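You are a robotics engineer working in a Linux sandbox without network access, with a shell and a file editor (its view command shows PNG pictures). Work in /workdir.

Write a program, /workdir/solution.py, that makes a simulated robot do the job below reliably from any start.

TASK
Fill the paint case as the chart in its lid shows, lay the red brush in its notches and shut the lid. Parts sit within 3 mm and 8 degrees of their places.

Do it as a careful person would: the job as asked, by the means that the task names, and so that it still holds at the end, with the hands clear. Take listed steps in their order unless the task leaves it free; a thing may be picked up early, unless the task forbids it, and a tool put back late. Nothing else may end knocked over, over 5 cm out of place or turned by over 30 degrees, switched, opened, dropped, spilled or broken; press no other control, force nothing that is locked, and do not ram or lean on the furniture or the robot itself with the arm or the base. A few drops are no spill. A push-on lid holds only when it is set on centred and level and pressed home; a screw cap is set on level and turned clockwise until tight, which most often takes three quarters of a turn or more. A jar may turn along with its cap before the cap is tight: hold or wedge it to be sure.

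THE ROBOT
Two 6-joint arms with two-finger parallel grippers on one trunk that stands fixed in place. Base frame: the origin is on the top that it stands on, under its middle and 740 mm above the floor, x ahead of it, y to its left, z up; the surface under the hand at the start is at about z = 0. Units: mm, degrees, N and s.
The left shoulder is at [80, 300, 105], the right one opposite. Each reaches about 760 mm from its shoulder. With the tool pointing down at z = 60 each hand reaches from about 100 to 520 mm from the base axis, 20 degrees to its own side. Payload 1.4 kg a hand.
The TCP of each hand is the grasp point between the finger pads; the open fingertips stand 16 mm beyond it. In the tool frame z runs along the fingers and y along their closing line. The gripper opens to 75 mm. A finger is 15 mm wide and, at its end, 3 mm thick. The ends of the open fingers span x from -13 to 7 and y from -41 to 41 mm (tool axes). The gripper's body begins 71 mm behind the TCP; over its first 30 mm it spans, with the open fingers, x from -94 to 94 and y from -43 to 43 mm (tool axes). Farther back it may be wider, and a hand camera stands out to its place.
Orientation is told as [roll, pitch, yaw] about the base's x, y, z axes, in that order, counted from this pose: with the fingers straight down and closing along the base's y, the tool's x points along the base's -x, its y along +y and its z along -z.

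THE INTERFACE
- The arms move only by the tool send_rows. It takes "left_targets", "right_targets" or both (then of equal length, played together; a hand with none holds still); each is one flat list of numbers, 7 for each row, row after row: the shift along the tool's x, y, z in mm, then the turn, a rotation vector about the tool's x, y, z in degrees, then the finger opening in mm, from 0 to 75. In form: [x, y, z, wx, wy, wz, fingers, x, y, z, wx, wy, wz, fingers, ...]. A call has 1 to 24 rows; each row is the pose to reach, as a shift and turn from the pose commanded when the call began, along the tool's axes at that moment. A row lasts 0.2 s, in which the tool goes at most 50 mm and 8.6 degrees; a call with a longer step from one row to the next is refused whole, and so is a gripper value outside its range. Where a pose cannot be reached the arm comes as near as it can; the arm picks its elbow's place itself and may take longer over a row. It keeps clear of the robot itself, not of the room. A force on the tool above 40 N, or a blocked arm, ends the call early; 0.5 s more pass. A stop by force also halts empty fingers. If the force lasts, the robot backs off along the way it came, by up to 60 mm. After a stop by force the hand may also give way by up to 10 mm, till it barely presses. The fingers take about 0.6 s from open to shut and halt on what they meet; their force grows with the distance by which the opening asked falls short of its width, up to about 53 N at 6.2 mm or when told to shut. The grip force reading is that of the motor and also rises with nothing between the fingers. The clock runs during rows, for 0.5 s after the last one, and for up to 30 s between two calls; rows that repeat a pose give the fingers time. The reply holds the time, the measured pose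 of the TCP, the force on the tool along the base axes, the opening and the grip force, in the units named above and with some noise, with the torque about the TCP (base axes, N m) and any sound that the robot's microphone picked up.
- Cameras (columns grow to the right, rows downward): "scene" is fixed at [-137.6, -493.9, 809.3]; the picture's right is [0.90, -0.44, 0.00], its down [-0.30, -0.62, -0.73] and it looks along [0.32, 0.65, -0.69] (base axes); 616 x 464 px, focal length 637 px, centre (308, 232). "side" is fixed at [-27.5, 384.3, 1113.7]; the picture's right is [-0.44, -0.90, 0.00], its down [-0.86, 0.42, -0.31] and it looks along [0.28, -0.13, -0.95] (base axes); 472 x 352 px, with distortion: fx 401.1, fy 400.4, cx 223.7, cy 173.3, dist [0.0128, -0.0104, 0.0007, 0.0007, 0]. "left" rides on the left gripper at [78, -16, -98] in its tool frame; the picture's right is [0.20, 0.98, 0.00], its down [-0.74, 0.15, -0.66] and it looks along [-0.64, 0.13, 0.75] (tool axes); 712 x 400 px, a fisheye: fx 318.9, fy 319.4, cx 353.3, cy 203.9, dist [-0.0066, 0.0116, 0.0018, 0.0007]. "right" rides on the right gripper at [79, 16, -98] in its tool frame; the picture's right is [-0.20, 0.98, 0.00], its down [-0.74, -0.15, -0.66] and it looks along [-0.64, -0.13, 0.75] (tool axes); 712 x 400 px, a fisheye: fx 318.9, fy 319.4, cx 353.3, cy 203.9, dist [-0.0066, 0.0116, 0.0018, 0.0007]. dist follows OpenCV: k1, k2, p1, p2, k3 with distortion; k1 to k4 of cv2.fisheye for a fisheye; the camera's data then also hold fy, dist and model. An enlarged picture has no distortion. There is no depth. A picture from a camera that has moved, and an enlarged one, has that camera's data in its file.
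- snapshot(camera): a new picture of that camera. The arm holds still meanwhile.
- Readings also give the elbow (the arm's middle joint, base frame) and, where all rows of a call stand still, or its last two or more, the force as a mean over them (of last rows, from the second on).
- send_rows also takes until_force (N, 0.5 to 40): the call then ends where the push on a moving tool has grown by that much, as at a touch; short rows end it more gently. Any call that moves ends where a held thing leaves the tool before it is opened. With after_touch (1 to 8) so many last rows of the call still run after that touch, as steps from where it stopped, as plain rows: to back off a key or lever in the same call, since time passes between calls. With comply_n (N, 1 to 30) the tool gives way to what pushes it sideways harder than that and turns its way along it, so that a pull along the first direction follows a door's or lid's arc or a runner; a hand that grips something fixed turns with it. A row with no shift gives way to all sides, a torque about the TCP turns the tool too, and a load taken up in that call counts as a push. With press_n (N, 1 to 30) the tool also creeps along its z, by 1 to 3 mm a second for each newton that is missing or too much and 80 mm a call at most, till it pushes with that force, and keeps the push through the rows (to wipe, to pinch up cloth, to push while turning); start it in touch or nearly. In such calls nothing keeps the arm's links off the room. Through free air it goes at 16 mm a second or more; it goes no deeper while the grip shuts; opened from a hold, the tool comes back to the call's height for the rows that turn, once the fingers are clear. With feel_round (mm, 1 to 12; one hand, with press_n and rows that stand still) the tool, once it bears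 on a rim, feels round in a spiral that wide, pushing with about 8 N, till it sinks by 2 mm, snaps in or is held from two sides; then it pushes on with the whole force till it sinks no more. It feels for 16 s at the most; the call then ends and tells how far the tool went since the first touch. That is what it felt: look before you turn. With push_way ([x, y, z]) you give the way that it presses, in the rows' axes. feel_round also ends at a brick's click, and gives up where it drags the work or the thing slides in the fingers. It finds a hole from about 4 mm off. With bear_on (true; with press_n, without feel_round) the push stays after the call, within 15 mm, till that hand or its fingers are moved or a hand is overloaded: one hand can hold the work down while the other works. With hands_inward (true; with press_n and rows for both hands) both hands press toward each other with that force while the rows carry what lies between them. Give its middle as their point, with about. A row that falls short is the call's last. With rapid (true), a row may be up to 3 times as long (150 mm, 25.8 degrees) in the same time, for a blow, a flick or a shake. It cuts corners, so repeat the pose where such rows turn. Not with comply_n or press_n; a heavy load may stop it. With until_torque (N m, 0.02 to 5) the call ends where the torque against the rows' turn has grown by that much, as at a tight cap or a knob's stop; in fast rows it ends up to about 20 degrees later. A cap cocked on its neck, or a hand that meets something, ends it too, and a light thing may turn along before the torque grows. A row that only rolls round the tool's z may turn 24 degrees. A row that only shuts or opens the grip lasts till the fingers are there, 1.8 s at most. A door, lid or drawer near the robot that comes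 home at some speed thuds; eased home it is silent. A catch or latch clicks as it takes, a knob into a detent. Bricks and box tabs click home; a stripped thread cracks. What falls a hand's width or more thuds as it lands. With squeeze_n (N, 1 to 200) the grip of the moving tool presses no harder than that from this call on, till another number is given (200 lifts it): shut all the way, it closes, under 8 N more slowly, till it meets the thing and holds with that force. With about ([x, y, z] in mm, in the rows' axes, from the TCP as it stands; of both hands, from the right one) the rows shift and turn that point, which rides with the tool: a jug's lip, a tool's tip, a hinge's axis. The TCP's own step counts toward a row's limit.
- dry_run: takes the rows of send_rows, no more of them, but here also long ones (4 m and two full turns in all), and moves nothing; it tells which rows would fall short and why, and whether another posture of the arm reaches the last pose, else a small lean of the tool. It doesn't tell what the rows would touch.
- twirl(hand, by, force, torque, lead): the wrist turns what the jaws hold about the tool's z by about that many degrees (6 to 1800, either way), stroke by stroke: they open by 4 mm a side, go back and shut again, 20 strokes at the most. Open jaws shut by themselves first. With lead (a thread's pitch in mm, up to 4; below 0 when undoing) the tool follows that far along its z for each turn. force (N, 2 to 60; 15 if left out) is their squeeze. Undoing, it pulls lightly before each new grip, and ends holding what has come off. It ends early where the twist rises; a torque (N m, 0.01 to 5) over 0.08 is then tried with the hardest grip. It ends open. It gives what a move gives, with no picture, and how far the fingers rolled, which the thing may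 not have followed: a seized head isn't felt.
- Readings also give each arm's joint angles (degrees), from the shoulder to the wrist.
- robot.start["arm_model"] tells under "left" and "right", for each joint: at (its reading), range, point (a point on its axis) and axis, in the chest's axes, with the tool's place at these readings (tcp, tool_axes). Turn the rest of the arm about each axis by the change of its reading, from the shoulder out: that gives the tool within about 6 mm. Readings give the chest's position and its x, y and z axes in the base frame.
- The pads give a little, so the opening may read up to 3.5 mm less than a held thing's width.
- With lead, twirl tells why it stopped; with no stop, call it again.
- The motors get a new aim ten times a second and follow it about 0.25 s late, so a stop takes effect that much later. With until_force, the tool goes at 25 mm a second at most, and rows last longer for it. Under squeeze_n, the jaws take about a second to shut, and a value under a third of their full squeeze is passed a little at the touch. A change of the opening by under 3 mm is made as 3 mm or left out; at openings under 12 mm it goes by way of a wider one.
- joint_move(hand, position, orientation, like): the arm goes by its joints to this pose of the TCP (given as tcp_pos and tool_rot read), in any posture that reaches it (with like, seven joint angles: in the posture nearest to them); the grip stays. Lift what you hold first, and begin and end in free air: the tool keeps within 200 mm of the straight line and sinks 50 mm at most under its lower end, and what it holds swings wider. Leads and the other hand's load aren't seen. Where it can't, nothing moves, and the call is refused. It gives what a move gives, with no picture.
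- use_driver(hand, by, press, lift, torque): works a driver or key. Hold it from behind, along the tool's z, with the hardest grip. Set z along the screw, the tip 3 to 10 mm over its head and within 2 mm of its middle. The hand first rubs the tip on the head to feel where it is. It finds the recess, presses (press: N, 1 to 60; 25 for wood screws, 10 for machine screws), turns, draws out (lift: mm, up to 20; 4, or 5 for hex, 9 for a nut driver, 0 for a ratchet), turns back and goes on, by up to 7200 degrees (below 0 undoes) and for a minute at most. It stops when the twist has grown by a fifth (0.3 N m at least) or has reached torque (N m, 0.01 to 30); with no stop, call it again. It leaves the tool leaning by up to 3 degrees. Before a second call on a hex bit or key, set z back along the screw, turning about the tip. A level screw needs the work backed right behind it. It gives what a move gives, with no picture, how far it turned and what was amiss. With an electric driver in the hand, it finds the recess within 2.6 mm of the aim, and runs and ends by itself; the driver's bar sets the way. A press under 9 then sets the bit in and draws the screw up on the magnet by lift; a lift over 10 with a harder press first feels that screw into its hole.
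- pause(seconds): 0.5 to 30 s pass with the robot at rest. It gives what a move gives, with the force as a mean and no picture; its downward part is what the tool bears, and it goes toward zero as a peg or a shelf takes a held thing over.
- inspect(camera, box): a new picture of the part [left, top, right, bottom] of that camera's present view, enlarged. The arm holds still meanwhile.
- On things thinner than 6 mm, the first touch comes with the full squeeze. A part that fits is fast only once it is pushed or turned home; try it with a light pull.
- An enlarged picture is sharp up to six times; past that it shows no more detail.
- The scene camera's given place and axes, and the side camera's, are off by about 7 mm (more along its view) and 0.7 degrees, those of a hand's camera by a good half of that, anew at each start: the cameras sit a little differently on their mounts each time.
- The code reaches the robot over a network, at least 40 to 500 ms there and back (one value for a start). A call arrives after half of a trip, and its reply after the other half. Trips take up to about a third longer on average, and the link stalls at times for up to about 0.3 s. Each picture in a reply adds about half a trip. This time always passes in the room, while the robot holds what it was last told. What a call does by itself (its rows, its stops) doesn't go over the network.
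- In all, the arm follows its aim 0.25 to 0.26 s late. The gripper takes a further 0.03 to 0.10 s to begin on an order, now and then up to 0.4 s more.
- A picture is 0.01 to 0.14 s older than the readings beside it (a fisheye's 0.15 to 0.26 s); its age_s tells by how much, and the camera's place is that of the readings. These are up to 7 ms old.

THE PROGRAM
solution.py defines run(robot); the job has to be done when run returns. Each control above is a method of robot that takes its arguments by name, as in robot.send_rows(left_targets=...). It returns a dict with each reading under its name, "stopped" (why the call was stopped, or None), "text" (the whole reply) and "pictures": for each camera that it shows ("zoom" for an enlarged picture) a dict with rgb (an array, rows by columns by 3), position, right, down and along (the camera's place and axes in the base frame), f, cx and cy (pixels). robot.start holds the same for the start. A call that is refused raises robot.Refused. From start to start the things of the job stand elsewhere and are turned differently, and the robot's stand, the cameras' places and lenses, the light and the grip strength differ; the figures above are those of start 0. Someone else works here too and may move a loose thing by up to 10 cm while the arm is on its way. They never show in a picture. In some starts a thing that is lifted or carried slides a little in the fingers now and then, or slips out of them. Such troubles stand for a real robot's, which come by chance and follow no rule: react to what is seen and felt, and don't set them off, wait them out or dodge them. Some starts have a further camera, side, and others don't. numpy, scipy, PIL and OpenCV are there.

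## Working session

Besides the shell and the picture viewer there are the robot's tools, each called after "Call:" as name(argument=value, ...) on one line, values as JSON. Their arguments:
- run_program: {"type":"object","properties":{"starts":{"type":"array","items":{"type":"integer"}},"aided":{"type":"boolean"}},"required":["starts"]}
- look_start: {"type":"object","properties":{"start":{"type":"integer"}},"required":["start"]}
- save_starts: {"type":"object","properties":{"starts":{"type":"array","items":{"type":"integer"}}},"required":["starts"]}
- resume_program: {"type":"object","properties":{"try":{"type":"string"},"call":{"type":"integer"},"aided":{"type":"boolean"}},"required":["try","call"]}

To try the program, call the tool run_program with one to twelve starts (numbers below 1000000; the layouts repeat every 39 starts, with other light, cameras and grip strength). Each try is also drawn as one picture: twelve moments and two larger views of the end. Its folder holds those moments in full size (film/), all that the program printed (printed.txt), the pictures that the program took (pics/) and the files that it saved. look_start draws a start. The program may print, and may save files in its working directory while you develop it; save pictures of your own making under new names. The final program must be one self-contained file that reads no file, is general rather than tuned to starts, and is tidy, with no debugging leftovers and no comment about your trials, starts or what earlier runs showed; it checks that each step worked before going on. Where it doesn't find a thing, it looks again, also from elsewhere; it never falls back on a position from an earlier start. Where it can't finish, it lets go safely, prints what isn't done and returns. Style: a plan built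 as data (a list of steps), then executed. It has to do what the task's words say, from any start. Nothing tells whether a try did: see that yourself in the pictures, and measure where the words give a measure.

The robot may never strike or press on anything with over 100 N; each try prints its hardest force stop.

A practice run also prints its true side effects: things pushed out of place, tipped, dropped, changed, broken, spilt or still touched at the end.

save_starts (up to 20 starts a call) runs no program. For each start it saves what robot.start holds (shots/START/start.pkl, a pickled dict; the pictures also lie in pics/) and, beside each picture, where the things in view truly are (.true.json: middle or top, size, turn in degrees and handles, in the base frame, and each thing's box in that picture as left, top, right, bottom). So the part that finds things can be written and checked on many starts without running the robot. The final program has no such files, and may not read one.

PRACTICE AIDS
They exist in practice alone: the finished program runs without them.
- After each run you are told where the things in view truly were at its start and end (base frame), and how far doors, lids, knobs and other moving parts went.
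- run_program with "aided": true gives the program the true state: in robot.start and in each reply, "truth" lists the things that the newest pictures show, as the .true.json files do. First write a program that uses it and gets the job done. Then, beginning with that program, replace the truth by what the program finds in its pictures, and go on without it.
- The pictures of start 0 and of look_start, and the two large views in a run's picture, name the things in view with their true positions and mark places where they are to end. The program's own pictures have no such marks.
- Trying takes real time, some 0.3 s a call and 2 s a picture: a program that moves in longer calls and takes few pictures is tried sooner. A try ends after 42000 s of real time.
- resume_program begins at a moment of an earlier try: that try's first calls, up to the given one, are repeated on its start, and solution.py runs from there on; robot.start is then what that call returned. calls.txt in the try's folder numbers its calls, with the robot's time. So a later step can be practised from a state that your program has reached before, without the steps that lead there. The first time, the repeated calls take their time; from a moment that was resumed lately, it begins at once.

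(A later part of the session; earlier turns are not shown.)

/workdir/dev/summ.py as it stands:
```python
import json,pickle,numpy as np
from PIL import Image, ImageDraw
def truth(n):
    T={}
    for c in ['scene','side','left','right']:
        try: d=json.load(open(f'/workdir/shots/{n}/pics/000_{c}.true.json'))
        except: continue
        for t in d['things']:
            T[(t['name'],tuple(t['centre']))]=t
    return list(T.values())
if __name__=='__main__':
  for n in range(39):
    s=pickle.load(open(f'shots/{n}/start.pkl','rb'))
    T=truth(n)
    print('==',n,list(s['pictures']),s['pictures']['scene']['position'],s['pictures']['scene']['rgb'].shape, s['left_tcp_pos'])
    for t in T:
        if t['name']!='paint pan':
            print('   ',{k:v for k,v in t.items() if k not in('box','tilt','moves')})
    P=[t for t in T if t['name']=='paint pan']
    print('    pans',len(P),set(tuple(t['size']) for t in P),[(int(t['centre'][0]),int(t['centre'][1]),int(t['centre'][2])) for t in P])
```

View /workdir/view/sc0.png

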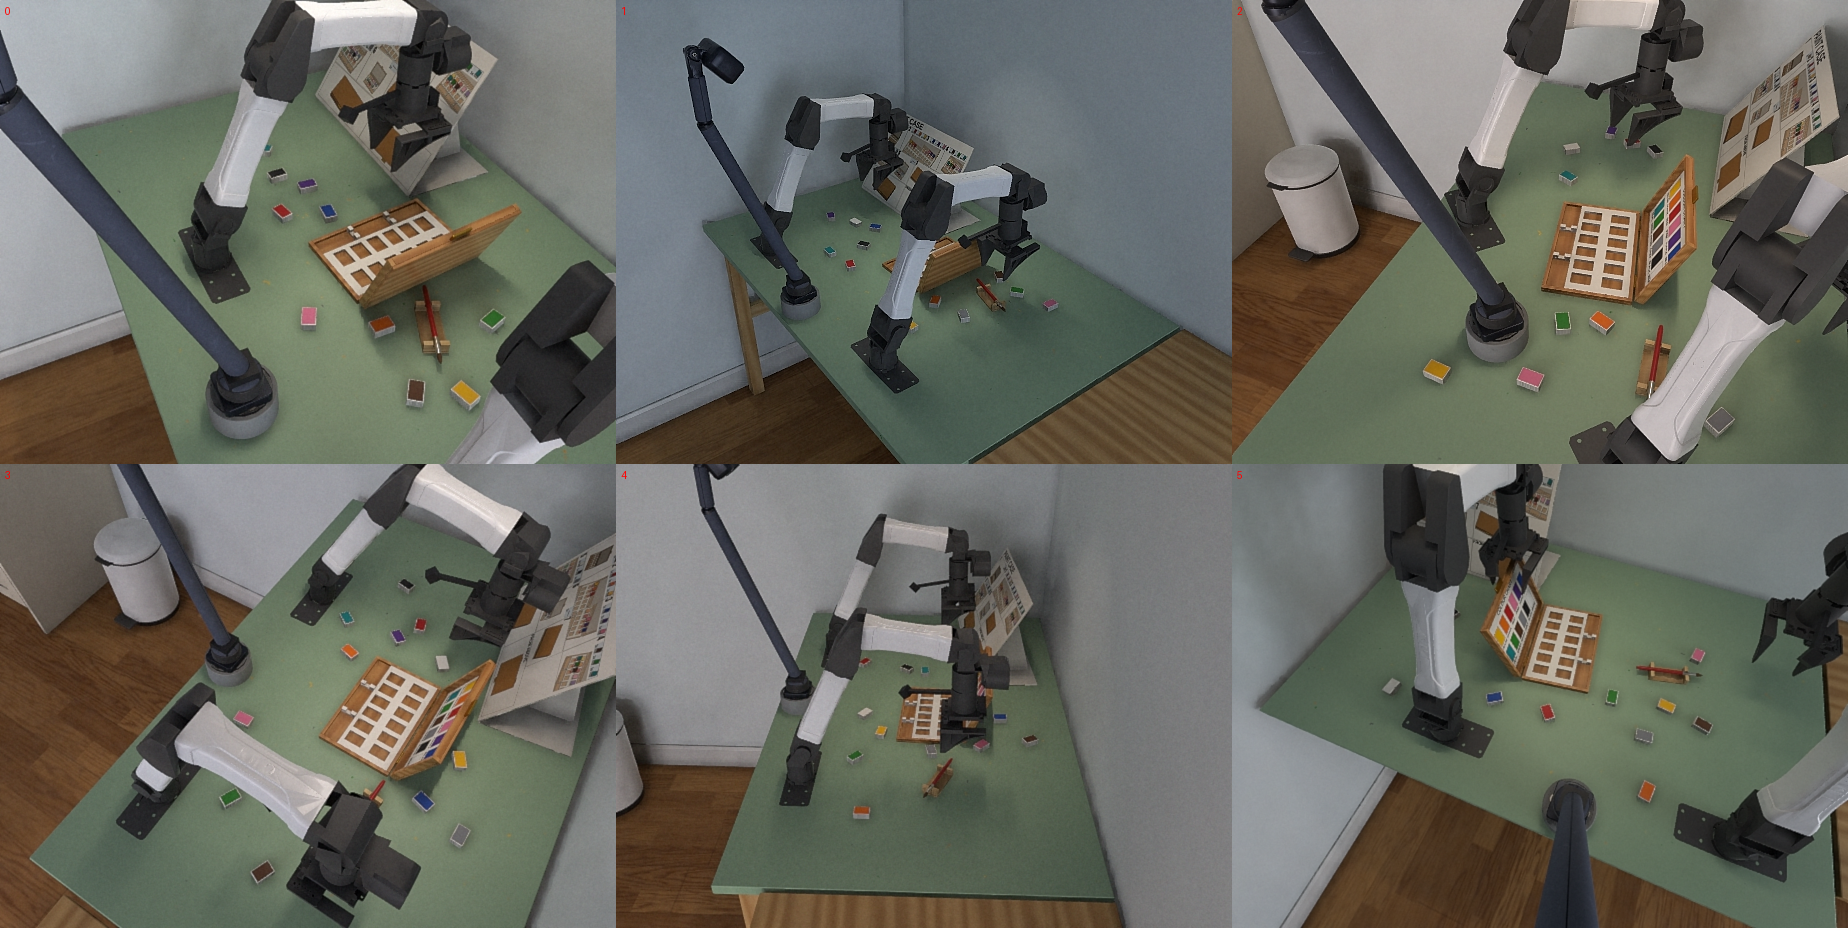

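```bash
cd /workdir; cat > dev/plot_layouts.py <<'E'
import sys; sys.path.insert(0,'dev')
from summ import *
import cv2
S=0.22
W,H=330,220
M=np.full((H*7,W*6,3),255,np.uint8)
for n in range(39):
    s=pickle.load(open(f'shots/{n}/start.pkl','rb'))
    T=truth(n)
    ox,oy=(n%6)*W,(n//6)*H
    def P(x,y): return (int(ox+W/2-y*S),int(oy+H-40-x*S))
    cv2.rectangle(M,(ox,oy),(ox+W,oy+H),(0,0,0))
    cv2.putText(M,f"{n} {'S' if 'side' in s['pictures'] else ''}",(ox+3,oy+14),0,.5,(0,0,0))
    for y in(-300,300): cv2.circle(M,P(60,y),8,(0,0,0),-1)
    cv2.circle(M,P(0,0),10,(120,120,120),-1)
    for t in T:
        if 'size' not in t: continue
        c=np.array(t['centre'][:2]);a=np.radians(t['yaw']);u=np.array([np.cos(a),np.sin(a)]);v=np.array([-u[1],u[0]])
        sx,sy=t['size'][:2]
        pts=[P(*(c+i*u*sx/2+j*v*sy/2)) for i,j in[(-1,-1),(1,-1),(1,1),(-1,1)]]
        col={'paint pan':(255,0,0),'paint case':(0,100,200),'leaflet':(150,150,150),'watercolour brush':(0,0,255)}.get(t['name'],(0,160,160))
        cv2.polylines(M,[np.array(pts)],True,col,1)
        if t['name']=='paint case':
            pts=[P(*(c+i*u*sx/2+j*v)) for i,j in[(-1,82),(1,82),(1,155),(-1,155)]]
            cv2.polylines(M,[np.array(pts)],True,(0,160,0),2)
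    c=[t for t in T if t['name']=='paint case'][0]
    print(n,'side' in s['pictures'],np.round(s['pictures']['scene']['position']),c['centre'],c['yaw'],c['size'],s['left_tcp_pos'],s['right_tcp_pos'], sum(t['name']=='paint pan' for t in T))
cv2.imwrite('view/layouts.png',M)
E
python3 dev/plot_layouts.py | tail -19
```

```text
20 True [-85.  -6. 626.] [326.0, -85.0, 9.0] -89.0 [244.0, 164.0, 18.0] [398.9, 297.5, 133.8] [397.1, -297.9, 131.9] 12
21 True [  57.  155. 1071.] [442.0, -56.0, 9.0] 6.0 [244.0, 164.0, 18.0] [399.5, 297.6, 123.0] [399.0, -297.4, 130.8] 12
22 True [-270. -858.  908.] [502.0, -42.0, 9.0] 167.0 [244.0, 164.0, 18.0] [396.7, 297.4, 133.0] [397.6, -297.4, 131.6] 12
23 True [ -789. -1444.  1424.] [283.0, -49.0, 9.0] 179.0 [244.0, 164.0, 18.0] [398.8, 297.2, 132.1] [398.9, -297.3, 131.0] 11
24 True [ 352. -420.  983.] [394.0, 153.0, 9.0] 161.0 [244.0, 164.0, 18.0] [397.9, 297.8, 133.2] [397.0, -297.6, 131.8] 12
25 True [-306. -319.  888.] [395.0, 144.0, 9.0] 178.0 [244.0, 164.0, 18.0] [158.2, 539.8, 134.2] [398.3, -297.6, 131.2] 12
26 True [-94. -20. 620.] [345.0, -123.0, 9.0] -91.0 [244.0, 164.0, 18.0] [399.0, 297.0, 131.7] [398.2, -297.7, 131.2] 11
27 True [ -600. -1322.  1152.] [357.0, -121.0, 9.0] -88.0 [244.0, 164.0, 18.0] [398.6, 297.2, 132.2] [397.4, -297.5, 131.3] 11
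28 True [ 436. -643.  814.] [353.0, -49.0, 9.0] 167.0 [244.0, 164.0, 18.0] [399.0, 297.2, 124.6] [397.0, -297.4, 131.6] 12
29 True [-457. -615. 1195.] [345.0, -142.0, 9.0] -88.0 [244.0, 164.0, 18.0] [399.7, 296.9, 115.2] [398.9, -297.2, 130.9] 12
30 True [  147. -1231.  1195.] [343.0, 199.0, 9.0] -89.0 [244.0, 164.0, 18.0] [398.4, 297.3, 131.6] [398.8, -297.4, 131.0] 12
31 True [-101.  -33. 1067.] [342.0, -141.0, 9.0] -93.0 [244.0, 164.0, 18.0] [398.4, 297.1, 134.7] [398.4, -297.4, 131.1] 12
32 True [-138. -419.  852.] [338.0, 206.0, 9.0] -179.0 [244.0, 164.0, 18.0] [158.5, 539.4, 132.3] [399.0, -297.3, 130.7] 12
33 True [-96.  31. 622.] [301.0, 201.0, 9.0] -144.0 [244.0, 164.0, 18.0] [398.8, 297.5, 133.5] [388.1, -219.1, 131.1] 12
34 True [-270. -529.  675.] [326.0, -19.0, 9.0] -93.0 [244.0, 164.0, 18.0] [399.2, 297.0, 126.6] [398.8, -297.6, 131.1] 12
35 True [-917.  167. 1441.] [282.0, 85.0, 9.0] -131.0 [244.0, 164.0, 18.0] [398.8, 297.1, 131.1] [390.0, -218.8, 130.7] 12
36 True [-91.  -4. 620.] [438.0, -31.0, 9.0] -13.0 [244.0, 164.0, 18.0] [398.6, 297.5, 132.2] [398.2, -297.8, 131.4] 12
37 True [-308. -904.  840.] [498.0, 2.0, 9.0] -90.0 [244.0, 164.0, 18.0] [398.3, 297.1, 134.1] [398.7, -297.2, 130.9] 11
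38 True [ 608. -803. 1111.] [294.0, 74.0, 9.0] -87.0 [244.0, 164.0, 18.0] [398.2, 296.7, 137.4] [398.4, -297.4, 131.2] 12
```

View /workdir/view/layouts.png

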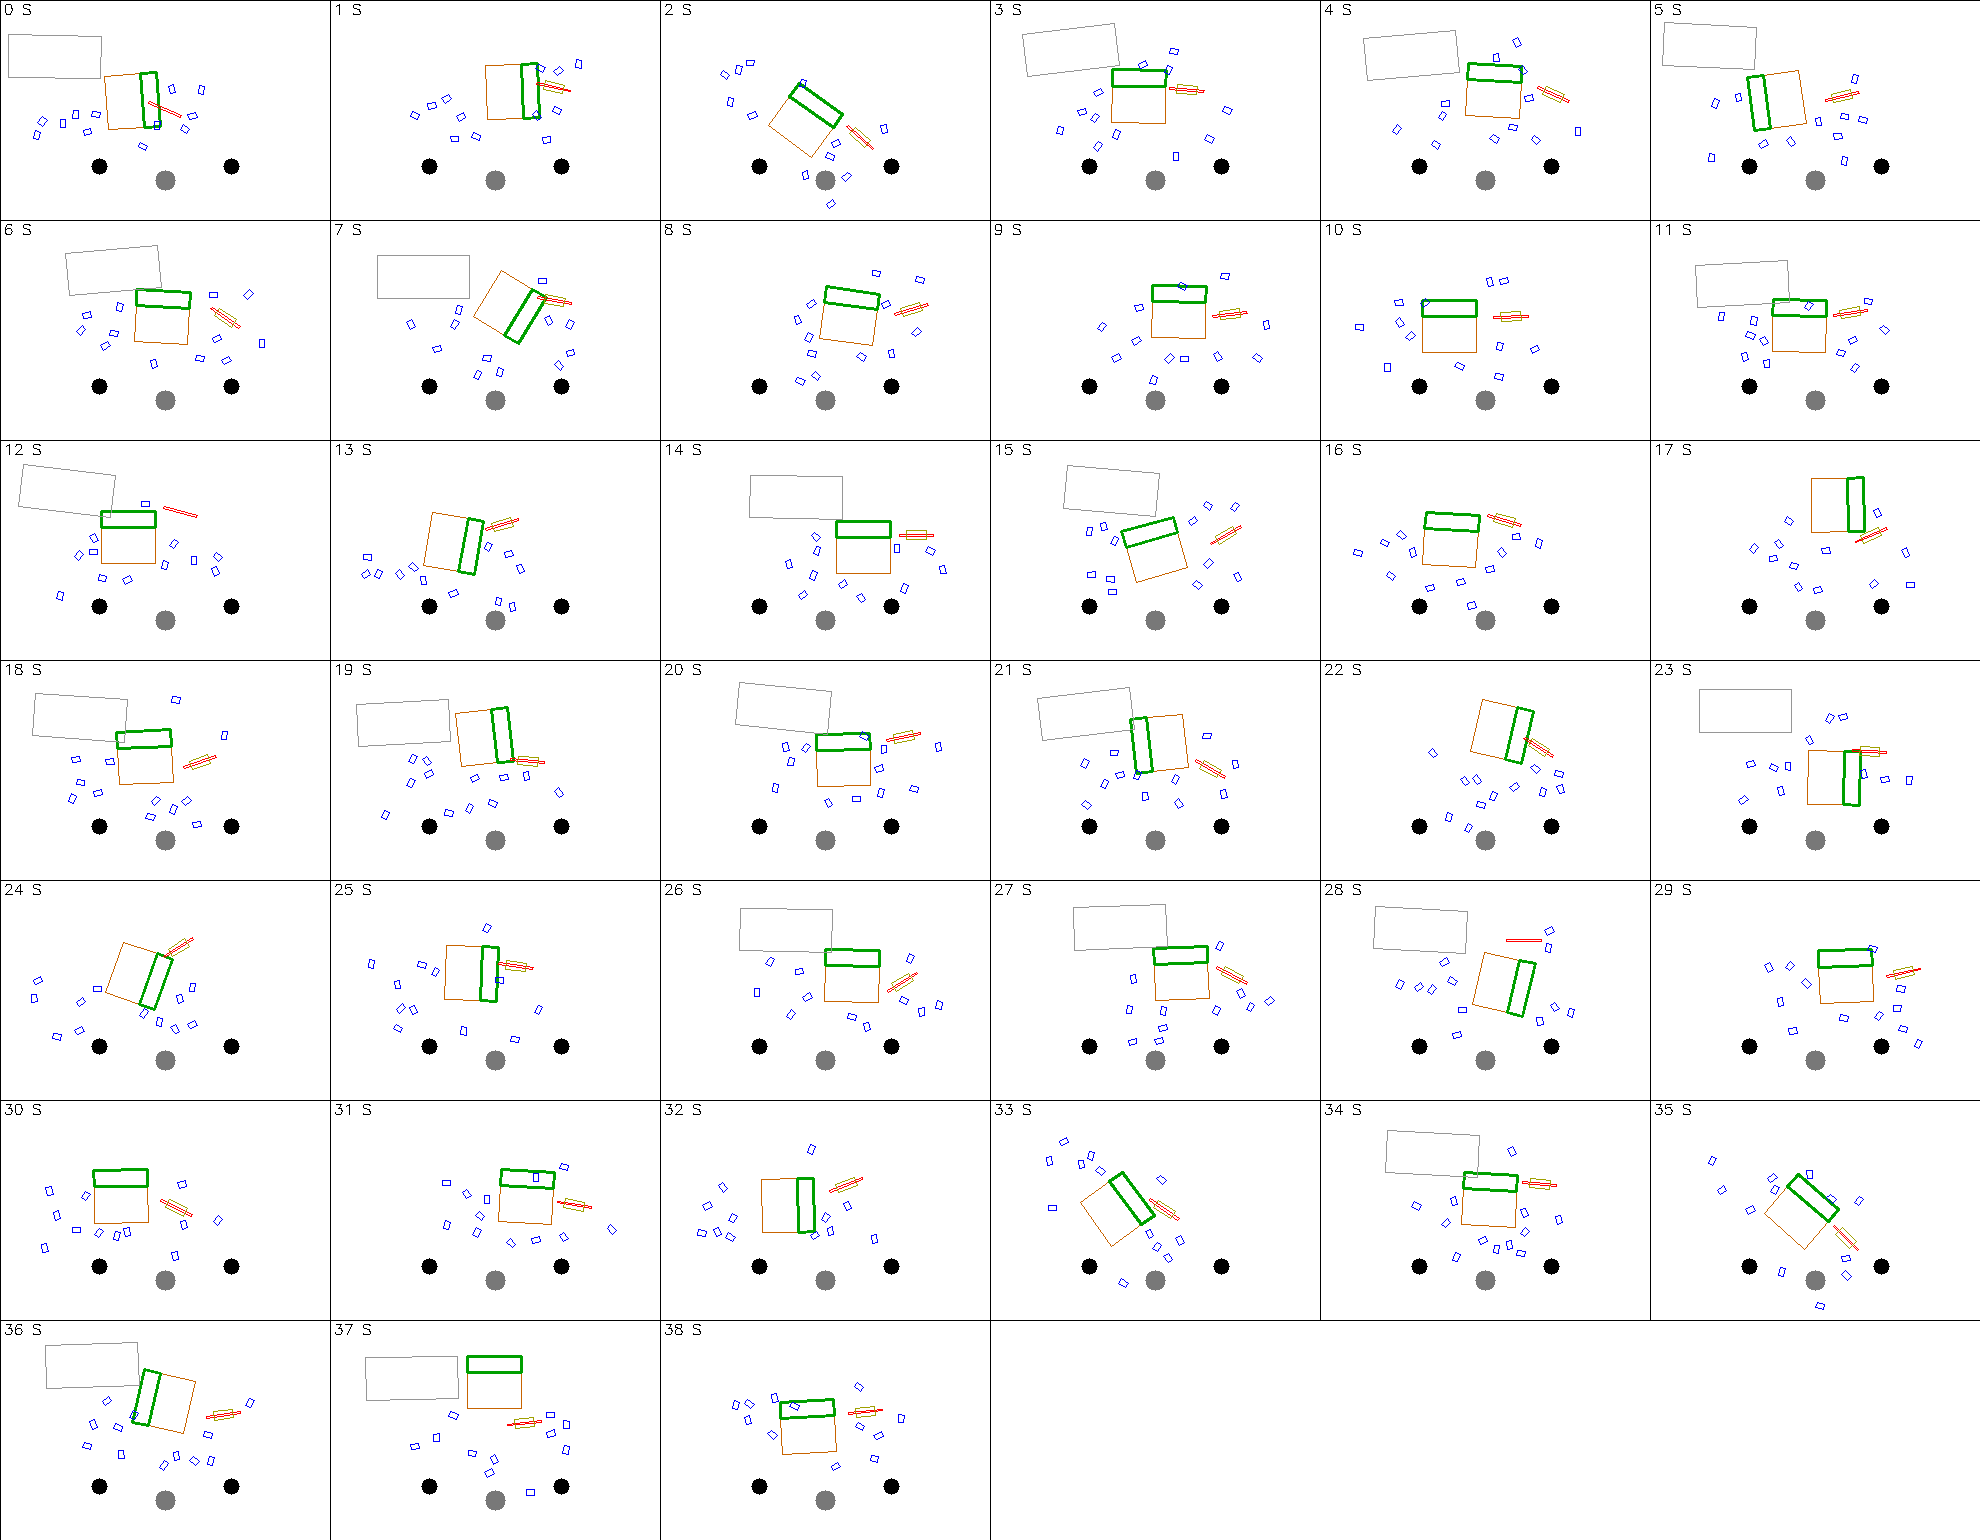

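```bash
cd /workdir; python3 -c "
from PIL import Image, ImageDraw
ns=[3,6,12,15,20,34,11,18,14]
ims=[Image.open(f'shots/{n}/pics/000_side.png').convert('RGB') for n in ns]
print([i.size for i in ims])
M=Image.new('RGB',(616*3,464*3))
for i,n in enumerate(ns):
    im=ims[i]; ImageDraw.Draw(im).text((5,5),str(n),fill='red')
    M.paste(im,((i%3)*616,(i//3)*464))
M.save(f'view/sd.png')
import pickle,json
for n in range(39):
    s=pickle.load(open(f'shots/{n}/start.pkl','rb'))
    print(n,[(c,s['pictures'][c]['rgb'].shape[:2],round(s['pictures'][c]['f']),s['pictures'][c].get('model')) for c in ['scene','side','left'] if c in s['pictures']], s['pictures']['side']['position'])
"
```

```text
[(472, 352), (472, 352), (472, 352), (472, 352), (472, 352), (472, 352), (472, 352), (472, 352), (472, 352)]
0 [('scene', (464, 616), 637, None), ('side', (352, 472), 401, 'radial'), ('left', (400, 712), 319, 'fisheye')] [ -27.5  384.3 1113.7]
1 [('scene', (464, 616), 637, None), ('side', (352, 472), 488, 'radial'), ('left', (400, 712), 319, 'fisheye')] [ -992.6 -1130.2   425.6]
2 [('scene', (464, 616), 513, None), ('side', (352, 472), 410, 'radial'), ('left', (400, 712), 319, 'fisheye')] [ 187.3  414.9 1104.7]
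3 [('scene', (464, 616), 518, None), ('side', (352, 472), 468, 'radial'), ('left', (400, 712), 319, 'fisheye')] [-172.9 -640.   569. ]
4 [('scene', (464, 616), 637, None), ('side', (352, 472), 470, 'radial'), ('left', (400, 712), 319, 'fisheye')] [ -99.6  140.8 1415.9]
5 [('scene', (464, 616), 297, None), ('side', (352, 472), 488, 'radial'), ('left', (400, 712), 319, 'fisheye')] [-1306.4 -1393.8   790.8]
6 [('scene', (464, 616), 284, None), ('side', (352, 472), 488, 'radial'), ('left', (400, 712), 319, 'fisheye')] [   80.  -1588.6   806.9]
7 [('scene', (464, 616), 637, None), ('side', (352, 472), 488, 'radial'), ('left', (400, 712), 319, 'fisheye')] [ -523.8 -1287.6   856.1]
8 [('scene', (464, 616), 459, None), ('side', (352, 472), 435, 'radial'), ('left', (400, 712), 319, 'fisheye')] [  165.7 -1022.9   314.3]
9 [('scene', (464, 616), 260, None), ('side', (352, 472), 488, 'radial'), ('left', (400, 712), 319, 'fisheye')] [ 601.2 -968.7  348.5]
10 [('scene', (464, 616), 538, None), ('side', (352, 472), 488, 'radial'), ('left', (400, 712), 319, 'fisheye')] [ -92.3  463.2 1476. ]
11 [('scene', (464, 616), 545, None), ('side', (352, 472), 488, 'radial'), ('left', (400, 712), 319, 'fisheye')] [   51.9 -1192.    383.5]
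12 [('scene', (464, 616), 308, None), ('side', (352, 472), 488, 'radial'), ('left', (400, 712), 319, 'fisheye')] [  243.8 -1166.1   385.5]
13 [('scene', (464, 616), 637, None), ('side', (352, 472), 392, 'radial'), ('left', (400, 712), 319, 'fisheye')] [-244.   282.4 1121.4]
14 [('scene', (464, 616), 601, None), ('side', (352, 472), 411, 'radial'), ('left', (400, 712), 319, 'fisheye')] [-136.1 -233.1 1100.6]
15 [('scene', (464, 616), 259, None), ('side', (352, 472), 488, 'radial'), ('left', (400, 712), 319, 'fisheye')] [  -61.4 -1210.1   591.4]
16 [('scene', (464, 616), 474, None), ('side', (352, 472), 432, 'radial'), ('left', (400, 712), 319, 'fisheye')] [  51.1  354.9 1147.7]
17 [('scene', (464, 616), 493, None), ('side', (352, 472), 327, 'radial'), ('left', (400, 712), 319, 'fisheye')] [  47.4  111.4 1141.5]
18 [('scene', (464, 616), 547, None), ('side', (352, 472), 488, 'radial'), ('left', (400, 712), 319, 'fisheye')] [-328.7 -991.1  358.5]
19 [('scene', (464, 616), 494, None), ('side', (352, 472), 488, 'radial'), ('left', (400, 712), 319, 'fisheye')] [   44.7 -1908.4   951. ]
20 [('scene', (464, 616), 269, None), ('side', (352, 472), 474, 'radial'), ('left', (400, 712), 319, 'fisheye')] [  306.9 -1033.9   329.1]
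21 [('scene', (464, 616), 515, None), ('side', (352, 472), 488, 'radial'), ('left', (400, 712), 319, 'fisheye')] [ 206.9 -872.6  328.2]
22 [('scene', (464, 616), 637, None), ('side', (352, 472), 488, 'radial'), ('left', (400, 712), 319, 'fisheye')] [-1184.2 -1457.6   785.6]
23 [('scene', (464, 616), 637, None), ('side', (352, 472), 453, 'radial'), ('left', (400, 712), 319, 'fisheye')] [-203.6 -730.6  500.4]
24 [('scene', (464, 616), 486, None), ('side', (352, 472), 488, 'radial'), ('left', (400, 712), 319, 'fisheye')] [-118.7  576.7 1433.6]
25 [('scene', (464, 616), 533, None), ('side', (352, 472), 488, 'radial'), ('left', (400, 712), 319, 'fisheye')] [-639.3 -762.7  649.1]
26 [('scene', (464, 616), 271, None), ('side', (352, 472), 488, 'radial'), ('left', (400, 712), 319, 'fisheye')] [   33.7 -1015.8   439.8]
27 [('scene', (464, 616), 637, None), ('side', (352, 472), 374, 'radial'), ('left', (400, 712), 319, 'fisheye')] [  15.5 -274.3 1137.8]
28 [('scene', (464, 616), 475, None), ('side', (352, 472), 410, 'radial'), ('left', (400, 712), 319, 'fisheye')] [  36.3  165.  1040.4]
29 [('scene', (464, 616), 637, None), ('side', (352, 472), 488, 'radial'), ('left', (400, 712), 319, 'fisheye')] [  -20.  -1326.6   578.9]
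30 [('scene', (464, 616), 637, None), ('side', (352, 472), 488, 'radial'), ('left', (400, 712), 319, 'fisheye')] [-139.4  193.  1465.1]
31 [('scene', (464, 616), 611, None), ('side', (352, 472), 488, 'radial'), ('left', (400, 712), 319, 'fisheye')] [  106.6 -1405.1   376.4]
32 [('scene', (464, 616), 456, None), ('side', (352, 472), 488, 'radial'), ('left', (400, 712), 319, 'fisheye')] [ -567.2 -1212.2   790.5]
33 [('scene', (464, 616), 305, None), ('side', (352, 472), 488, 'radial'), ('left', (400, 712), 319, 'fisheye')] [-643.4 -577.9  359.7]
34 [('scene', (464, 616), 637, None), ('side', (352, 472), 488, 'radial'), ('left', (400, 712), 319, 'fisheye')] [  256.9 -1179.8   537.3]
35 [('scene', (464, 616), 637, None), ('side', (352, 472), 488, 'radial'), ('left', (400, 712), 319, 'fisheye')] [-674.6 -706.5  421.4]
36 [('scene', (464, 616), 246, None), ('side', (352, 472), 488, 'radial'), ('left', (400, 712), 319, 'fisheye')] [ 219.7 -876.1  330.6]
37 [('scene', (464, 616), 637, None), ('side', (352, 472), 488, 'radial'), ('left', (400, 712), 319, 'fisheye')] [ -922.7 -1125.8   521.4]
38 [('scene', (464, 616), 637, None), ('side', (352, 472), 409, 'radial'), ('left', (400, 712), 319, 'fisheye')] [  61.1  102.2 1143.5]
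```

View /workdir/view/sd.png

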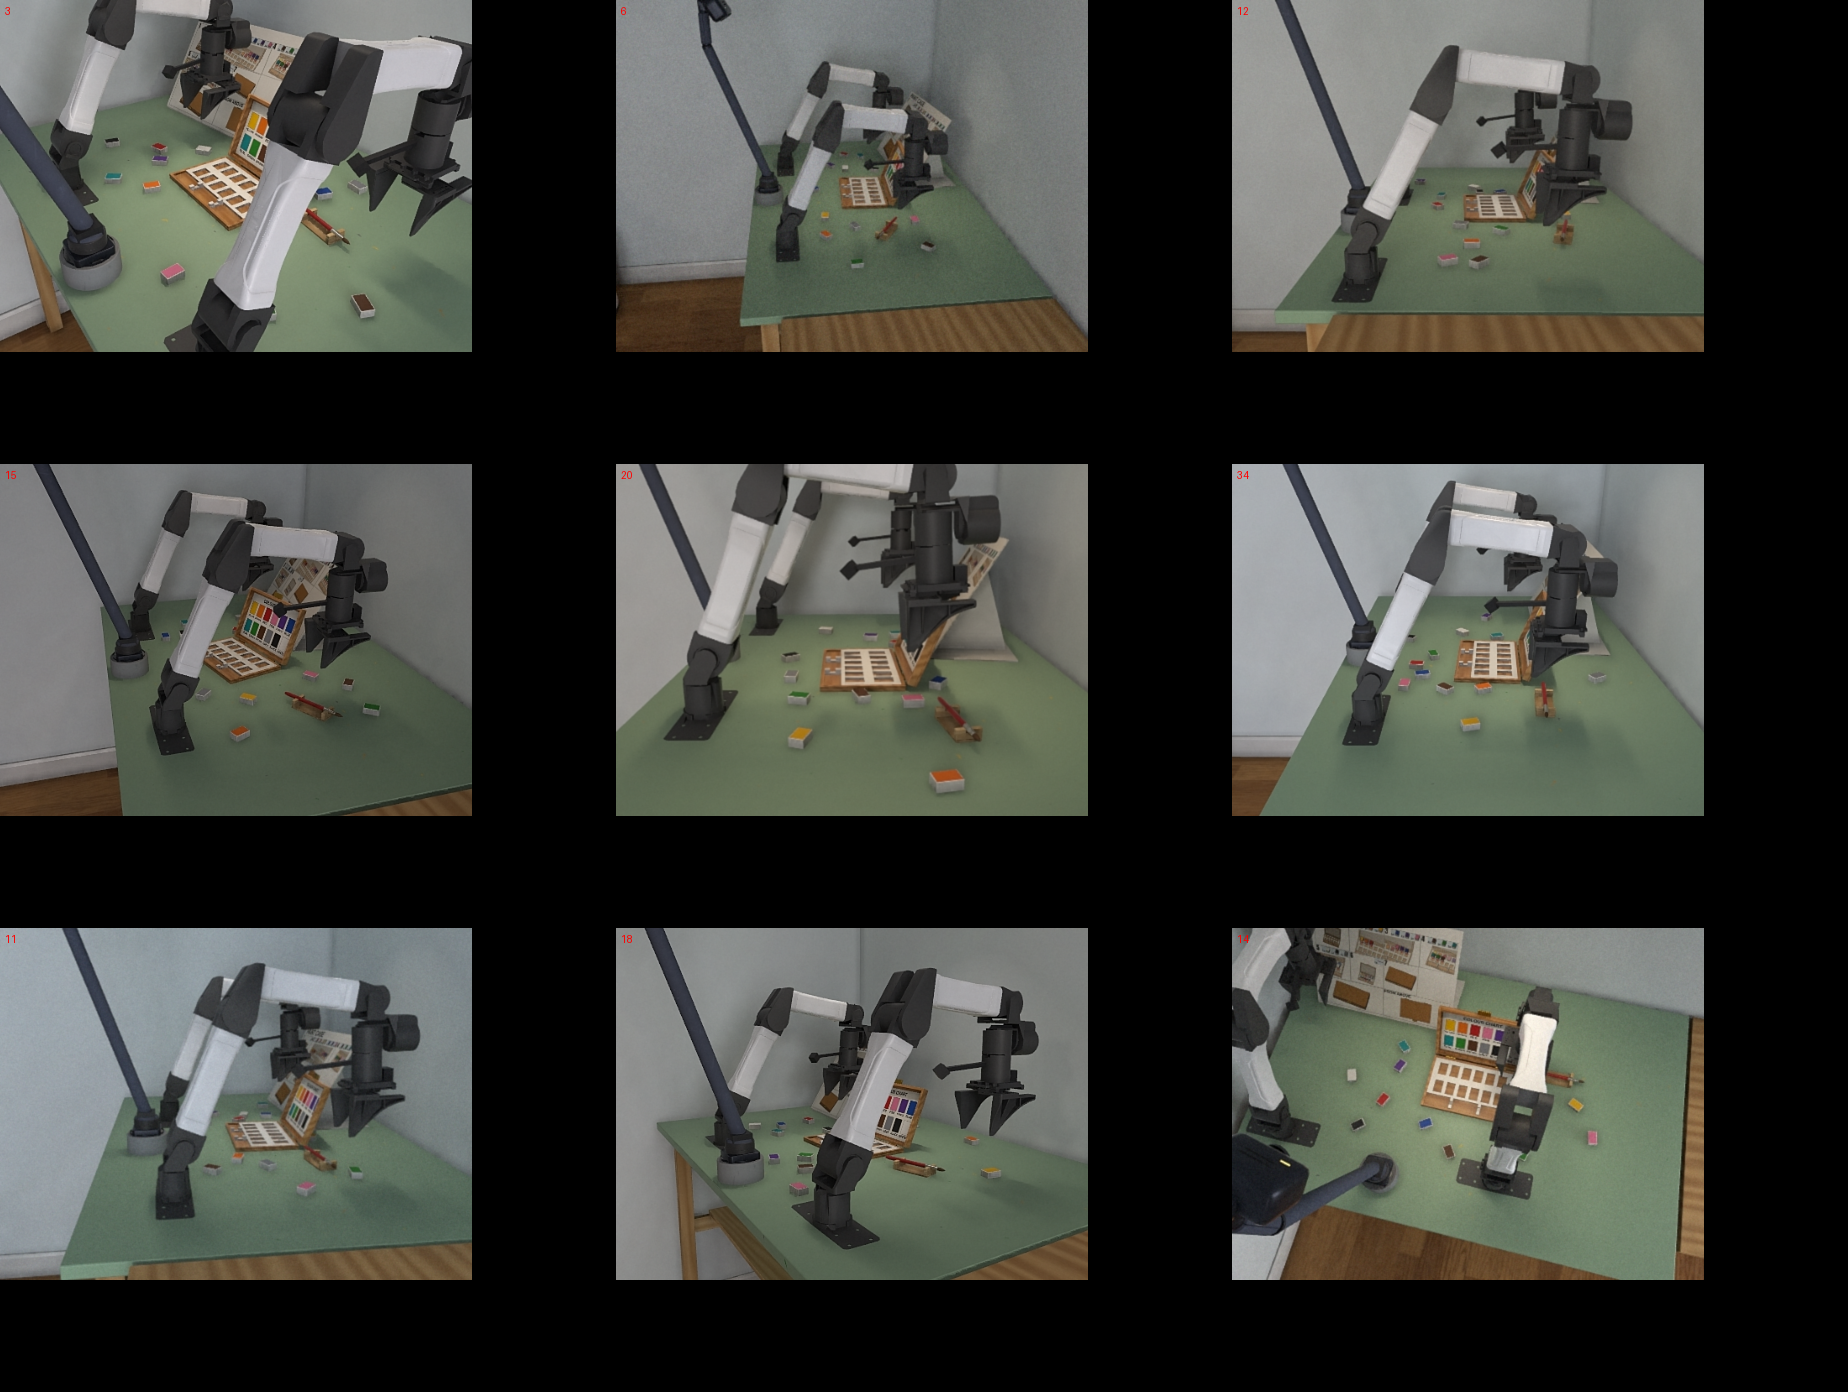

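```bash
cd /workdir; cat > solution.py <<'E'
import numpy as np
from scipy.spatial.transform import Rotation as Rot
R0=np.diag([-1.,1,-1])
def Rm(rpy): return Rot.from_euler('xyz',rpy,degrees=True).as_matrix()@R0
def run(robot):
    print([m for m in dir(robot) if not m.startswith('_')])
    s=robot.start
    # raise both hands and swing outwards
    r=robot.joint_move(hand='left',position=[250,450,260],orientation=[0,0,30])
    print(r['text'])
    r=robot.joint_move(hand='right',position=[250,-480,260],orientation=[0,0,-30])
    print(r['text'])
    r=robot.snapshot(camera='side'); print(r.keys())
    robot.inspect(camera='side',box=[70,0,240,110])
    robot.inspect(camera='side',box=[180,75,320,200])
    robot.inspect(camera='side',box=[290,120,390,200])
    r=robot.snapshot(camera='scene')
    r=robot.joint_move(hand='left',position=[330,130,200],orientation=[0,-20,0])
    print(r['text'])
    r=robot.snapshot(camera='left')
    r=robot.inspect(camera='left',box=[156,0,556,400])
    print({k:v for k,v in r['pictures']['zoom'].items() if k!='rgb'},r['pictures']['zoom']['rgb'].shape)
    r=robot.joint_move(hand='right',position=[260,-176,150],orientation=[0,0,0])
    print(r['text'])
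    r=robot.snapshot(camera='right')
    r=robot.inspect(camera='right',box=[156,0,556,400])
    r=robot.send_rows(right_targets=[0,0,10,0,0,0,40]*3)
    print(r['text'],r['pictures'].keys())
    r=robot.dry_run(right_targets=[-500,0,10,0,0,0,40])
    print(r)
E
```

```text
(no output)
```

Call:
run_program(starts=[14], aided=true)

```text
start 14: the program crashed; ended at 0 s after 1 calls; force stops 0; side effects: none; picture: runs/004_start14/film.png
truly, at the start (base frame, mm): paint case middle [294.0, -176.0, 9.0], turned -90.0 degrees; paint pan middle [314.0, -479.0, 8.0], turned -28.0 degrees; paint pan middle [202.0, 53.0, 8.0], turned -112.0 degrees; paint pan middle [229.0, -536.0, 8.0], turned -82.0 degrees; paint pan middle [315.0, 36.0, 8.0], turned -111.0 degrees; paint pan middle [162.0, -82.0, 8.0], turned -146.0 degrees; paint pan middle [378.0, 41.0, 8.0], turned -44.0 degrees; paint pan middle [143.0, -361.0, 8.0], turned -108.0 degrees; paint pan middle [100.0, -164.0, 8.0], turned -56.0 degrees; paint pan middle [323.0, -326.0, 8.0], turned -90.0 degrees; paint pan middle [115.0, 99.0, 8.0], turned -139.0 degrees; paint pan middle [253.0, 163.0, 8.0], turned -71.0 degrees; watercolour brush middle [385.0, -415.0, 18.0], turned -90.0 degrees; paint case lid middle [417.0, -177.0, 84.0], turned to 112.0 degrees (shut 0.0, open 112.0); brush rest middle [385.0, -415.0, 10.0], turned -90.0 degrees; leaflet middle [558.0, 131.0, 133.0], turned -91.0 degrees
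truly, at the end (base frame, mm): paint case middle [294.0, -176.0, 9.0], turned -90.0 degrees; paint pan middle [314.0, -479.0, 8.0], turned -28.0 degrees; paint pan middle [202.0, 53.0, 8.0], turned -112.0 degrees; paint pan middle [229.0, -536.0, 8.0], turned -82.0 degrees; paint pan middle [315.0, 36.0, 8.0], turned -111.0 degrees; paint pan middle [162.0, -82.0, 8.0], turned -146.0 degrees; paint pan middle [378.0, 41.0, 8.0], turned -44.0 degrees; paint pan middle [143.0, -361.0, 8.0], turned -108.0 degrees; paint pan middle [100.0, -164.0, 8.0], turned -56.0 degrees; paint pan middle [323.0, -326.0, 8.0], turned -90.0 degrees; paint pan middle [115.0, 99.0, 8.0], turned -139.0 degrees; paint pan middle [253.0, 163.0, 8.0], turned -71.0 degrees; watercolour brush middle [385.0, -415.0, 18.0], turned -90.0 degrees; paint case lid middle [417.0, -177.0, 84.0], turned to 112.0 degrees (shut 0.0, open 112.0); brush rest middle [385.0, -415.0, 10.0], turned -90.0 degrees; leaflet middle [558.0, 131.0, 133.0], turned -91.0 degrees
truly, parts that move: paint case lid turns from 0 (shut) to 112 (open) degrees: 112 at the start, 112 to 112 on the way, 112 at the end
['Refused', 'start']
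Traceback (most recent call last):
  File "solution.py", line 9, in run
    r=robot.joint_move(hand='left',position=[250,450,260],orientation=[0,0,30])
Refused: it found no way there; nothing moved
```

```bash
cd /workdir; cat > dev/kin0.py <<'E'
import numpy as np,pickle
from scipy.spatial.transform import Rotation as Rot
np.set_printoptions(precision=2,suppress=True,linewidth=160)
def fk(m,q,all=False):
    T=np.eye(4);out=[]
    for i in range(7):
        a=np.array(m['axis'][i]);p=np.array(m['point'][i])
        out.append((T[:3,:3]@p+T[:3,3],T[:3,:3]@a))
        if not a.any(): continue
        R=Rot.from_rotvec(a/np.linalg.norm(a)*np.radians(q[i]-m['at'][i])).as_matrix()
        A=np.eye(4);A[:3,:3]=R;A[:3,3]=p-R@p
        T=T@A
    E=np.eye(4);E[:3,:3]=np.array(m['tool_axes']).T;E[:3,3]=m['tcp']
    return (T@E,out) if all else T@E
if __name__=='__main__':
  for n in [0,25,33,10]:
    s=pickle.load(open(f'/workdir/shots/{n}/start.pkl','rb'))
    for h in ['left','right']:
        m=s['arm_model'][h]
        T,o=fk(m,[0,0,0,90,0,90,0],True)
        print(n,h,m['at'],m['range'],s[h+'_tool_rot']);
        if n in(0,25):
            print(T[:3]);
            for p,a in o: print('   ',p,a)
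E
python3 dev/kin0.py
```

```text
0 left [0.26, 24.72, 0.0, 74.0, 81.02, 89.81, 0.52] [[-148.0, 173.0], [-88.0, 118.0], [0.0, 0.0], [2.0, 175.0], [-88.0, 88.0], [2.0, 178.0], [-118.0, 118.0]] [-0.2, -0.3, 0.3]
[[ -0.    -0.     1.   565.34]
 [ -0.     1.     0.   300.  ]
 [ -1.    -0.    -0.   279.95]]
    [ 60.  300.  -40.9] [ 0.  0. -1.]
    [ 80.   299.99   0.  ] [-0.  1.  0.]
    [ 80.   299.99   0.  ] [0. 0. 0.]
    [ 80.   299.99 263.99] [-0.  1. -0.]
    [325.04 300.03 324.04] [-0.  1. -0.]
    [399.02 300.01 363.5 ] [0. 0. 1.]
    [434.34 300.05 324.04] [-1. -0.  0.]
0 right [0.22, 24.86, 0.0, 72.78, 82.02, 89.72, 0.49] [[-148.0, 173.0], [-88.0, 118.0], [0.0, 0.0], [2.0, 175.0], [-88.0, 88.0], [2.0, 178.0], [-118.0, 118.0]] [0.3, -0.3, -0.3]
[[  -0.     -0.      1.    565.33]
 [   0.      1.      0.   -299.98]
 [  -1.     -0.     -0.    280.04]]
    [  60.  -300.   -40.9] [0. 0. 1.]
    [  80.   -299.98    0.  ] [-0.  1.  0.]
    [  80.   -299.98    0.  ] [0. 0. 0.]
    [  79.99 -300.01  264.06] [-0.  1. -0.]
    [ 324.99 -299.97  324.07] [-0.  1.  0.]
    [ 399.02 -300.02  363.53] [-0. -0. -1.]
    [ 434.29 -299.94  324.02] [ 1.  0. -0.]
25 left [-58.97, 1.22, 0.0, 101.35, 77.19, 90.57, -58.72] [[-148.0, 173.0], [-88.0, 118.0], [0.0, 0.0], [2.0, 175.0], [-88.0, 88.0], [2.0, 178.0], [-118.0, 118.0]] [0.5, 0.4, 0.3]
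[[ -0.     0.     1.   565.33]
 [ -0.     1.    -0.   300.07]
 [ -1.    -0.    -0.   279.96]]
    [ 60.  300.  -40.9] [ 0.  0. -1.]
    [ 79.96 299.99   0.  ] [0. 1. 0.]
    [ 79.96 299.99   0.  ] [0. 0. 0.]
    [ 80.03 300.03 264.06] [0. 1. 0.]
    [325.05 300.03 324.02] [ 0.  1. -0.]
    [399.01 300.04 363.5 ] [-0.  0.  1.]
    [434.35 300.02 323.94] [-1.  0.  0.]
25 right [0.15, 24.74, 0.0, 72.87, 82.11, 89.6, 0.46] [[-148.0, 173.0], [-88.0, 118.0], [0.0, 0.0], [2.0, 175.0], [-88.0, 88.0], [2.0, 178.0], [-118.0, 118.0]] [0.4, -0.3, -0.3]
[[  -0.      0.      1.    565.31]
 [  -0.      1.     -0.   -300.  ]
 [  -1.     -0.     -0.    279.94]]
    [  60.  -300.   -40.9] [0. 0. 1.]
    [  80.   -299.95   -0.  ] [0. 1. 0.]
    [  80.   -299.95   -0.  ] [0. 0. 0.]
    [  80.   -299.94  264.03] [ 0.  1. -0.]
    [ 325.02 -300.    324.01] [ 0.  1. -0.]
    [ 399.01 -300.    363.45] [-0.  0. -1.]
    [ 434.32 -300.05  323.98] [ 1. -0. -0.]
33 left [0.25, 24.94, 0.0, 72.12, 82.76, 89.73, 0.49] [[-148.0, 173.0], [-88.0, 118.0], [0.0, 0.0], [2.0, 175.0], [-88.0, 88.0], [2.0, 178.0], [-118.0, 118.0]] [-0.3, -0.2, 0.2]
33 right [12.15, 24.48, 0.0, 73.33, 82.03, 89.75, 12.02] [[-148.0, 173.0], [-88.0, 118.0], [0.0, 0.0], [2.0, 175.0], [-88.0, 88.0], [2.0, 178.0], [-118.0, 118.0]] [0.3, -0.1, 0.1]
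10 left [0.27, 4.04, 0.0, 98.86, 76.92, 89.88, 0.63] [[-148.0, 173.0], [-88.0, 118.0], [0.0, 0.0], [2.0, 175.0], [-88.0, 88.0], [2.0, 178.0], [-118.0, 118.0]] [-0.1, -0.2, 0.4]
10 right [0.22, 24.87, 0.0, 72.8, 82.28, 89.71, 0.51] [[-148.0, 173.0], [-88.0, 118.0], [0.0, 0.0], [2.0, 175.0], [-88.0, 88.0], [2.0, 178.0], [-118.0, 118.0]] [0.3, 0.0, -0.3]
```

```bash
cd /workdir; cat > dev/base.py <<'E'
import numpy as np
from scipy.spatial.transform import Rotation as Rot
R0=np.diag([-1.,1,-1])
SIDE={'left':1,'right':-1}
def Rm(rpy): return Rot.from_euler('xyz',rpy,degrees=True).as_matrix()@R0
def rpy(R): return Rot.from_matrix(R@R0).as_euler('xyz',degrees=True)
def Rz(a): return Rot.from_euler('z',a,degrees=True).as_matrix()
def Ry(a): return Rot.from_euler('y',a,degrees=True).as_matrix()
def Rx(a): return Rot.from_euler('x',a,degrees=True).as_matrix()
def T_(R,p):
    T=np.eye(4);T[:3,:3]=R;T[:3,3]=p;return T
E0=np.array([[0,0,1.],[0,1,0],[-1,0,0]])
def fk(h,q):
    s=-SIDE[h]
    R=Rz(s*q[0]);p=np.array([60,300*SIDE[h],105.])+R@[20,0,0]
    R=R@Ry(q[1]);p=p+R@[0,0,264]
    R=R@Ry(q[3]-90);p=p+R@[245,0,60]
    R=R@Ry(q[4]);p=p+R@[74,0,0]
    R=R@Rz(-s*(q[5]-90))@Rx(s*q[6]);p=p+R@[166.3,0,-44]
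    return T_(R@E0,p)
def ik(h,T):
    s=-SIDE[h];R=T[:3,:3]
    W=T[:3,3]-166.3*R[:,2]-44*R[:,0]-[60,300*SIDE[h],105.]
    a=np.degrees(np.arctan2(W[1],W[0]));L=Rz(-a)@R@E0.T
    yaw=np.degrees(np.arcsin(L[1,0]));b=np.degrees(np.arctan2(-L[2,0],L[0,0]))
    M=Rz(-yaw)@Ry(-b)@L;roll=np.degrees(np.arctan2(M[2,1],M[1,1]))
    r=np.hypot(W[0],W[1])-20-74*np.cos(np.radians(b));z=W[2]+74*np.sin(np.radians(b))
    d=np.hypot(r,z);l2=np.hypot(245,60)
    c1=(264**2+d*d-l2*l2)/(2*264*d)
    if abs(c1)>1: return None
    q2=np.degrees(np.arctan2(r,z)-np.arccos(c1))
    er,ez=r-264*np.sin(np.radians(q2)),z-264*np.cos(np.radians(q2))
    f=np.degrees(np.arctan2(-ez,er)+np.arctan2(60,245))
    return np.array([s*a,q2,0,f-q2+90,b-f,90-s*yaw,s*roll])
def pose(r,h): return T_(Rm(r[h+'_tool_rot']),r[h+'_tcp_pos'])
def tool(p,yaw=0,pitch=0,roll=0): return T_(Rm([roll,pitch,yaw]),p)
E
python3 - <<'E'
import sys; sys.path.insert(0,'/workdir/dev')
from base import *
import pickle
np.set_printoptions(precision=2,suppress=True,linewidth=160)
for n in [0,25,33]:
    s=pickle.load(open(f'/workdir/shots/{n}/start.pkl','rb'))
    for h in SIDE:
        q=s[h+'_joint angles'];T=fk(h,q)
        print(T[:3,3],s[h+'_tcp_pos'],rpy(T[:3,:3]),s[h+'_tool_rot'],ik(h,pose(s,h))-q)
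print(ik('left',tool([250,450,260],30,-30)))
print(ik('left',tool([330,130,200],0,-30)))
print(ik('right',tool([260,-176,150],0,0)))
E
```

```text
[398.82 297.26 126.57] [398.7, 297.6, 126.6] [-0.2 -0.3  0.2] [-0.2, -0.3, 0.3] [-0.06 -0.03  0.    0.04 -0.01  0.    0.04]
[ 399.24 -297.56  130.57] [399.2, -297.6, 130.9] [ 0.3 -0.3 -0.3] [0.3, -0.3, -0.3] [-0.   -0.    0.   -0.07  0.07  0.   -0.  ]
[158.19 539.78 134.48] [158.2, 539.8, 134.2] [0.57 0.36 0.3 ] [0.5, 0.4, 0.3] [ 0.    0.08  0.   -0.01  0.01  0.   -0.  ]
[ 398.35 -297.27  131.4 ] [398.3, -297.6, 131.2] [ 0.4 -0.3 -0.3] [0.4, -0.3, -0.3] [-0.05 -0.02  0.    0.08 -0.06  0.   -0.05]
[398.47 297.56 133.71] [398.8, 297.5, 133.5] [-0.3 -0.2  0.3] [-0.3, -0.2, 0.2] [ 0.02  0.07  0.   -0.06 -0.02  0.   -0.08]
[ 388.4  -218.75  131.03] [388.1, -219.1, 131.1] [ 0.34 -0.13  0.2 ] [0.3, -0.1, 0.1] [-0.04 -0.05  0.    0.07  0.03  0.03  0.06]
[-40.17 -16.27   0.    88.49  78.17  84.93  -8.83]
[ 37.08  -2.79   0.    91.72  66.33 107.55  33.2 ]
[26.94  0.51  0.   98.4  81.09 90.   26.94]
```

```bash
cd /workdir; cat dev/base.py > solution.py; cat >> solution.py <<'E'
def run(robot):
    s=robot.start
    def jm(h,T):
        r=robot.joint_move(hand=h,position=T[:3,3].tolist(),orientation=rpy(T[:3,:3]).tolist(),like=ik(h,T).tolist())
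        print(r['text']); return r
    jm('left',tool([200,520,170],60,-10))
    jm('right',tool([200,-520,170],-60,-10))
    r=robot.snapshot(camera='side'); print(r.keys())
    robot.inspect(camera='side',box=[70,0,240,110])
    robot.inspect(camera='side',box=[180,75,320,200])
    robot.inspect(camera='side',box=[290,120,390,200])
    r=robot.snapshot(camera='scene')
    jm('left',tool([330,160,200],-10,-30))
    r=robot.snapshot(camera='left')
    r=robot.inspect(camera='left',box=[156,0,556,400])
    print({k:v for k,v in r['pictures']['zoom'].items() if k!='rgb'},r['pictures']['zoom']['rgb'].shape)
    jm('right',tool([260,-176,150],0,0))
    r=robot.snapshot(camera='right')
    r=robot.inspect(camera='right',box=[156,0,556,400])
    r=robot.send_rows(right_targets=[0,0,10,0,0,0,40]*3)
    print(r['text'],r['pictures'].keys())
    r=robot.dry_run(right_targets=[-500,0,10,0,0,0,40])
    print(r)
E
```

```text
(no output)
```

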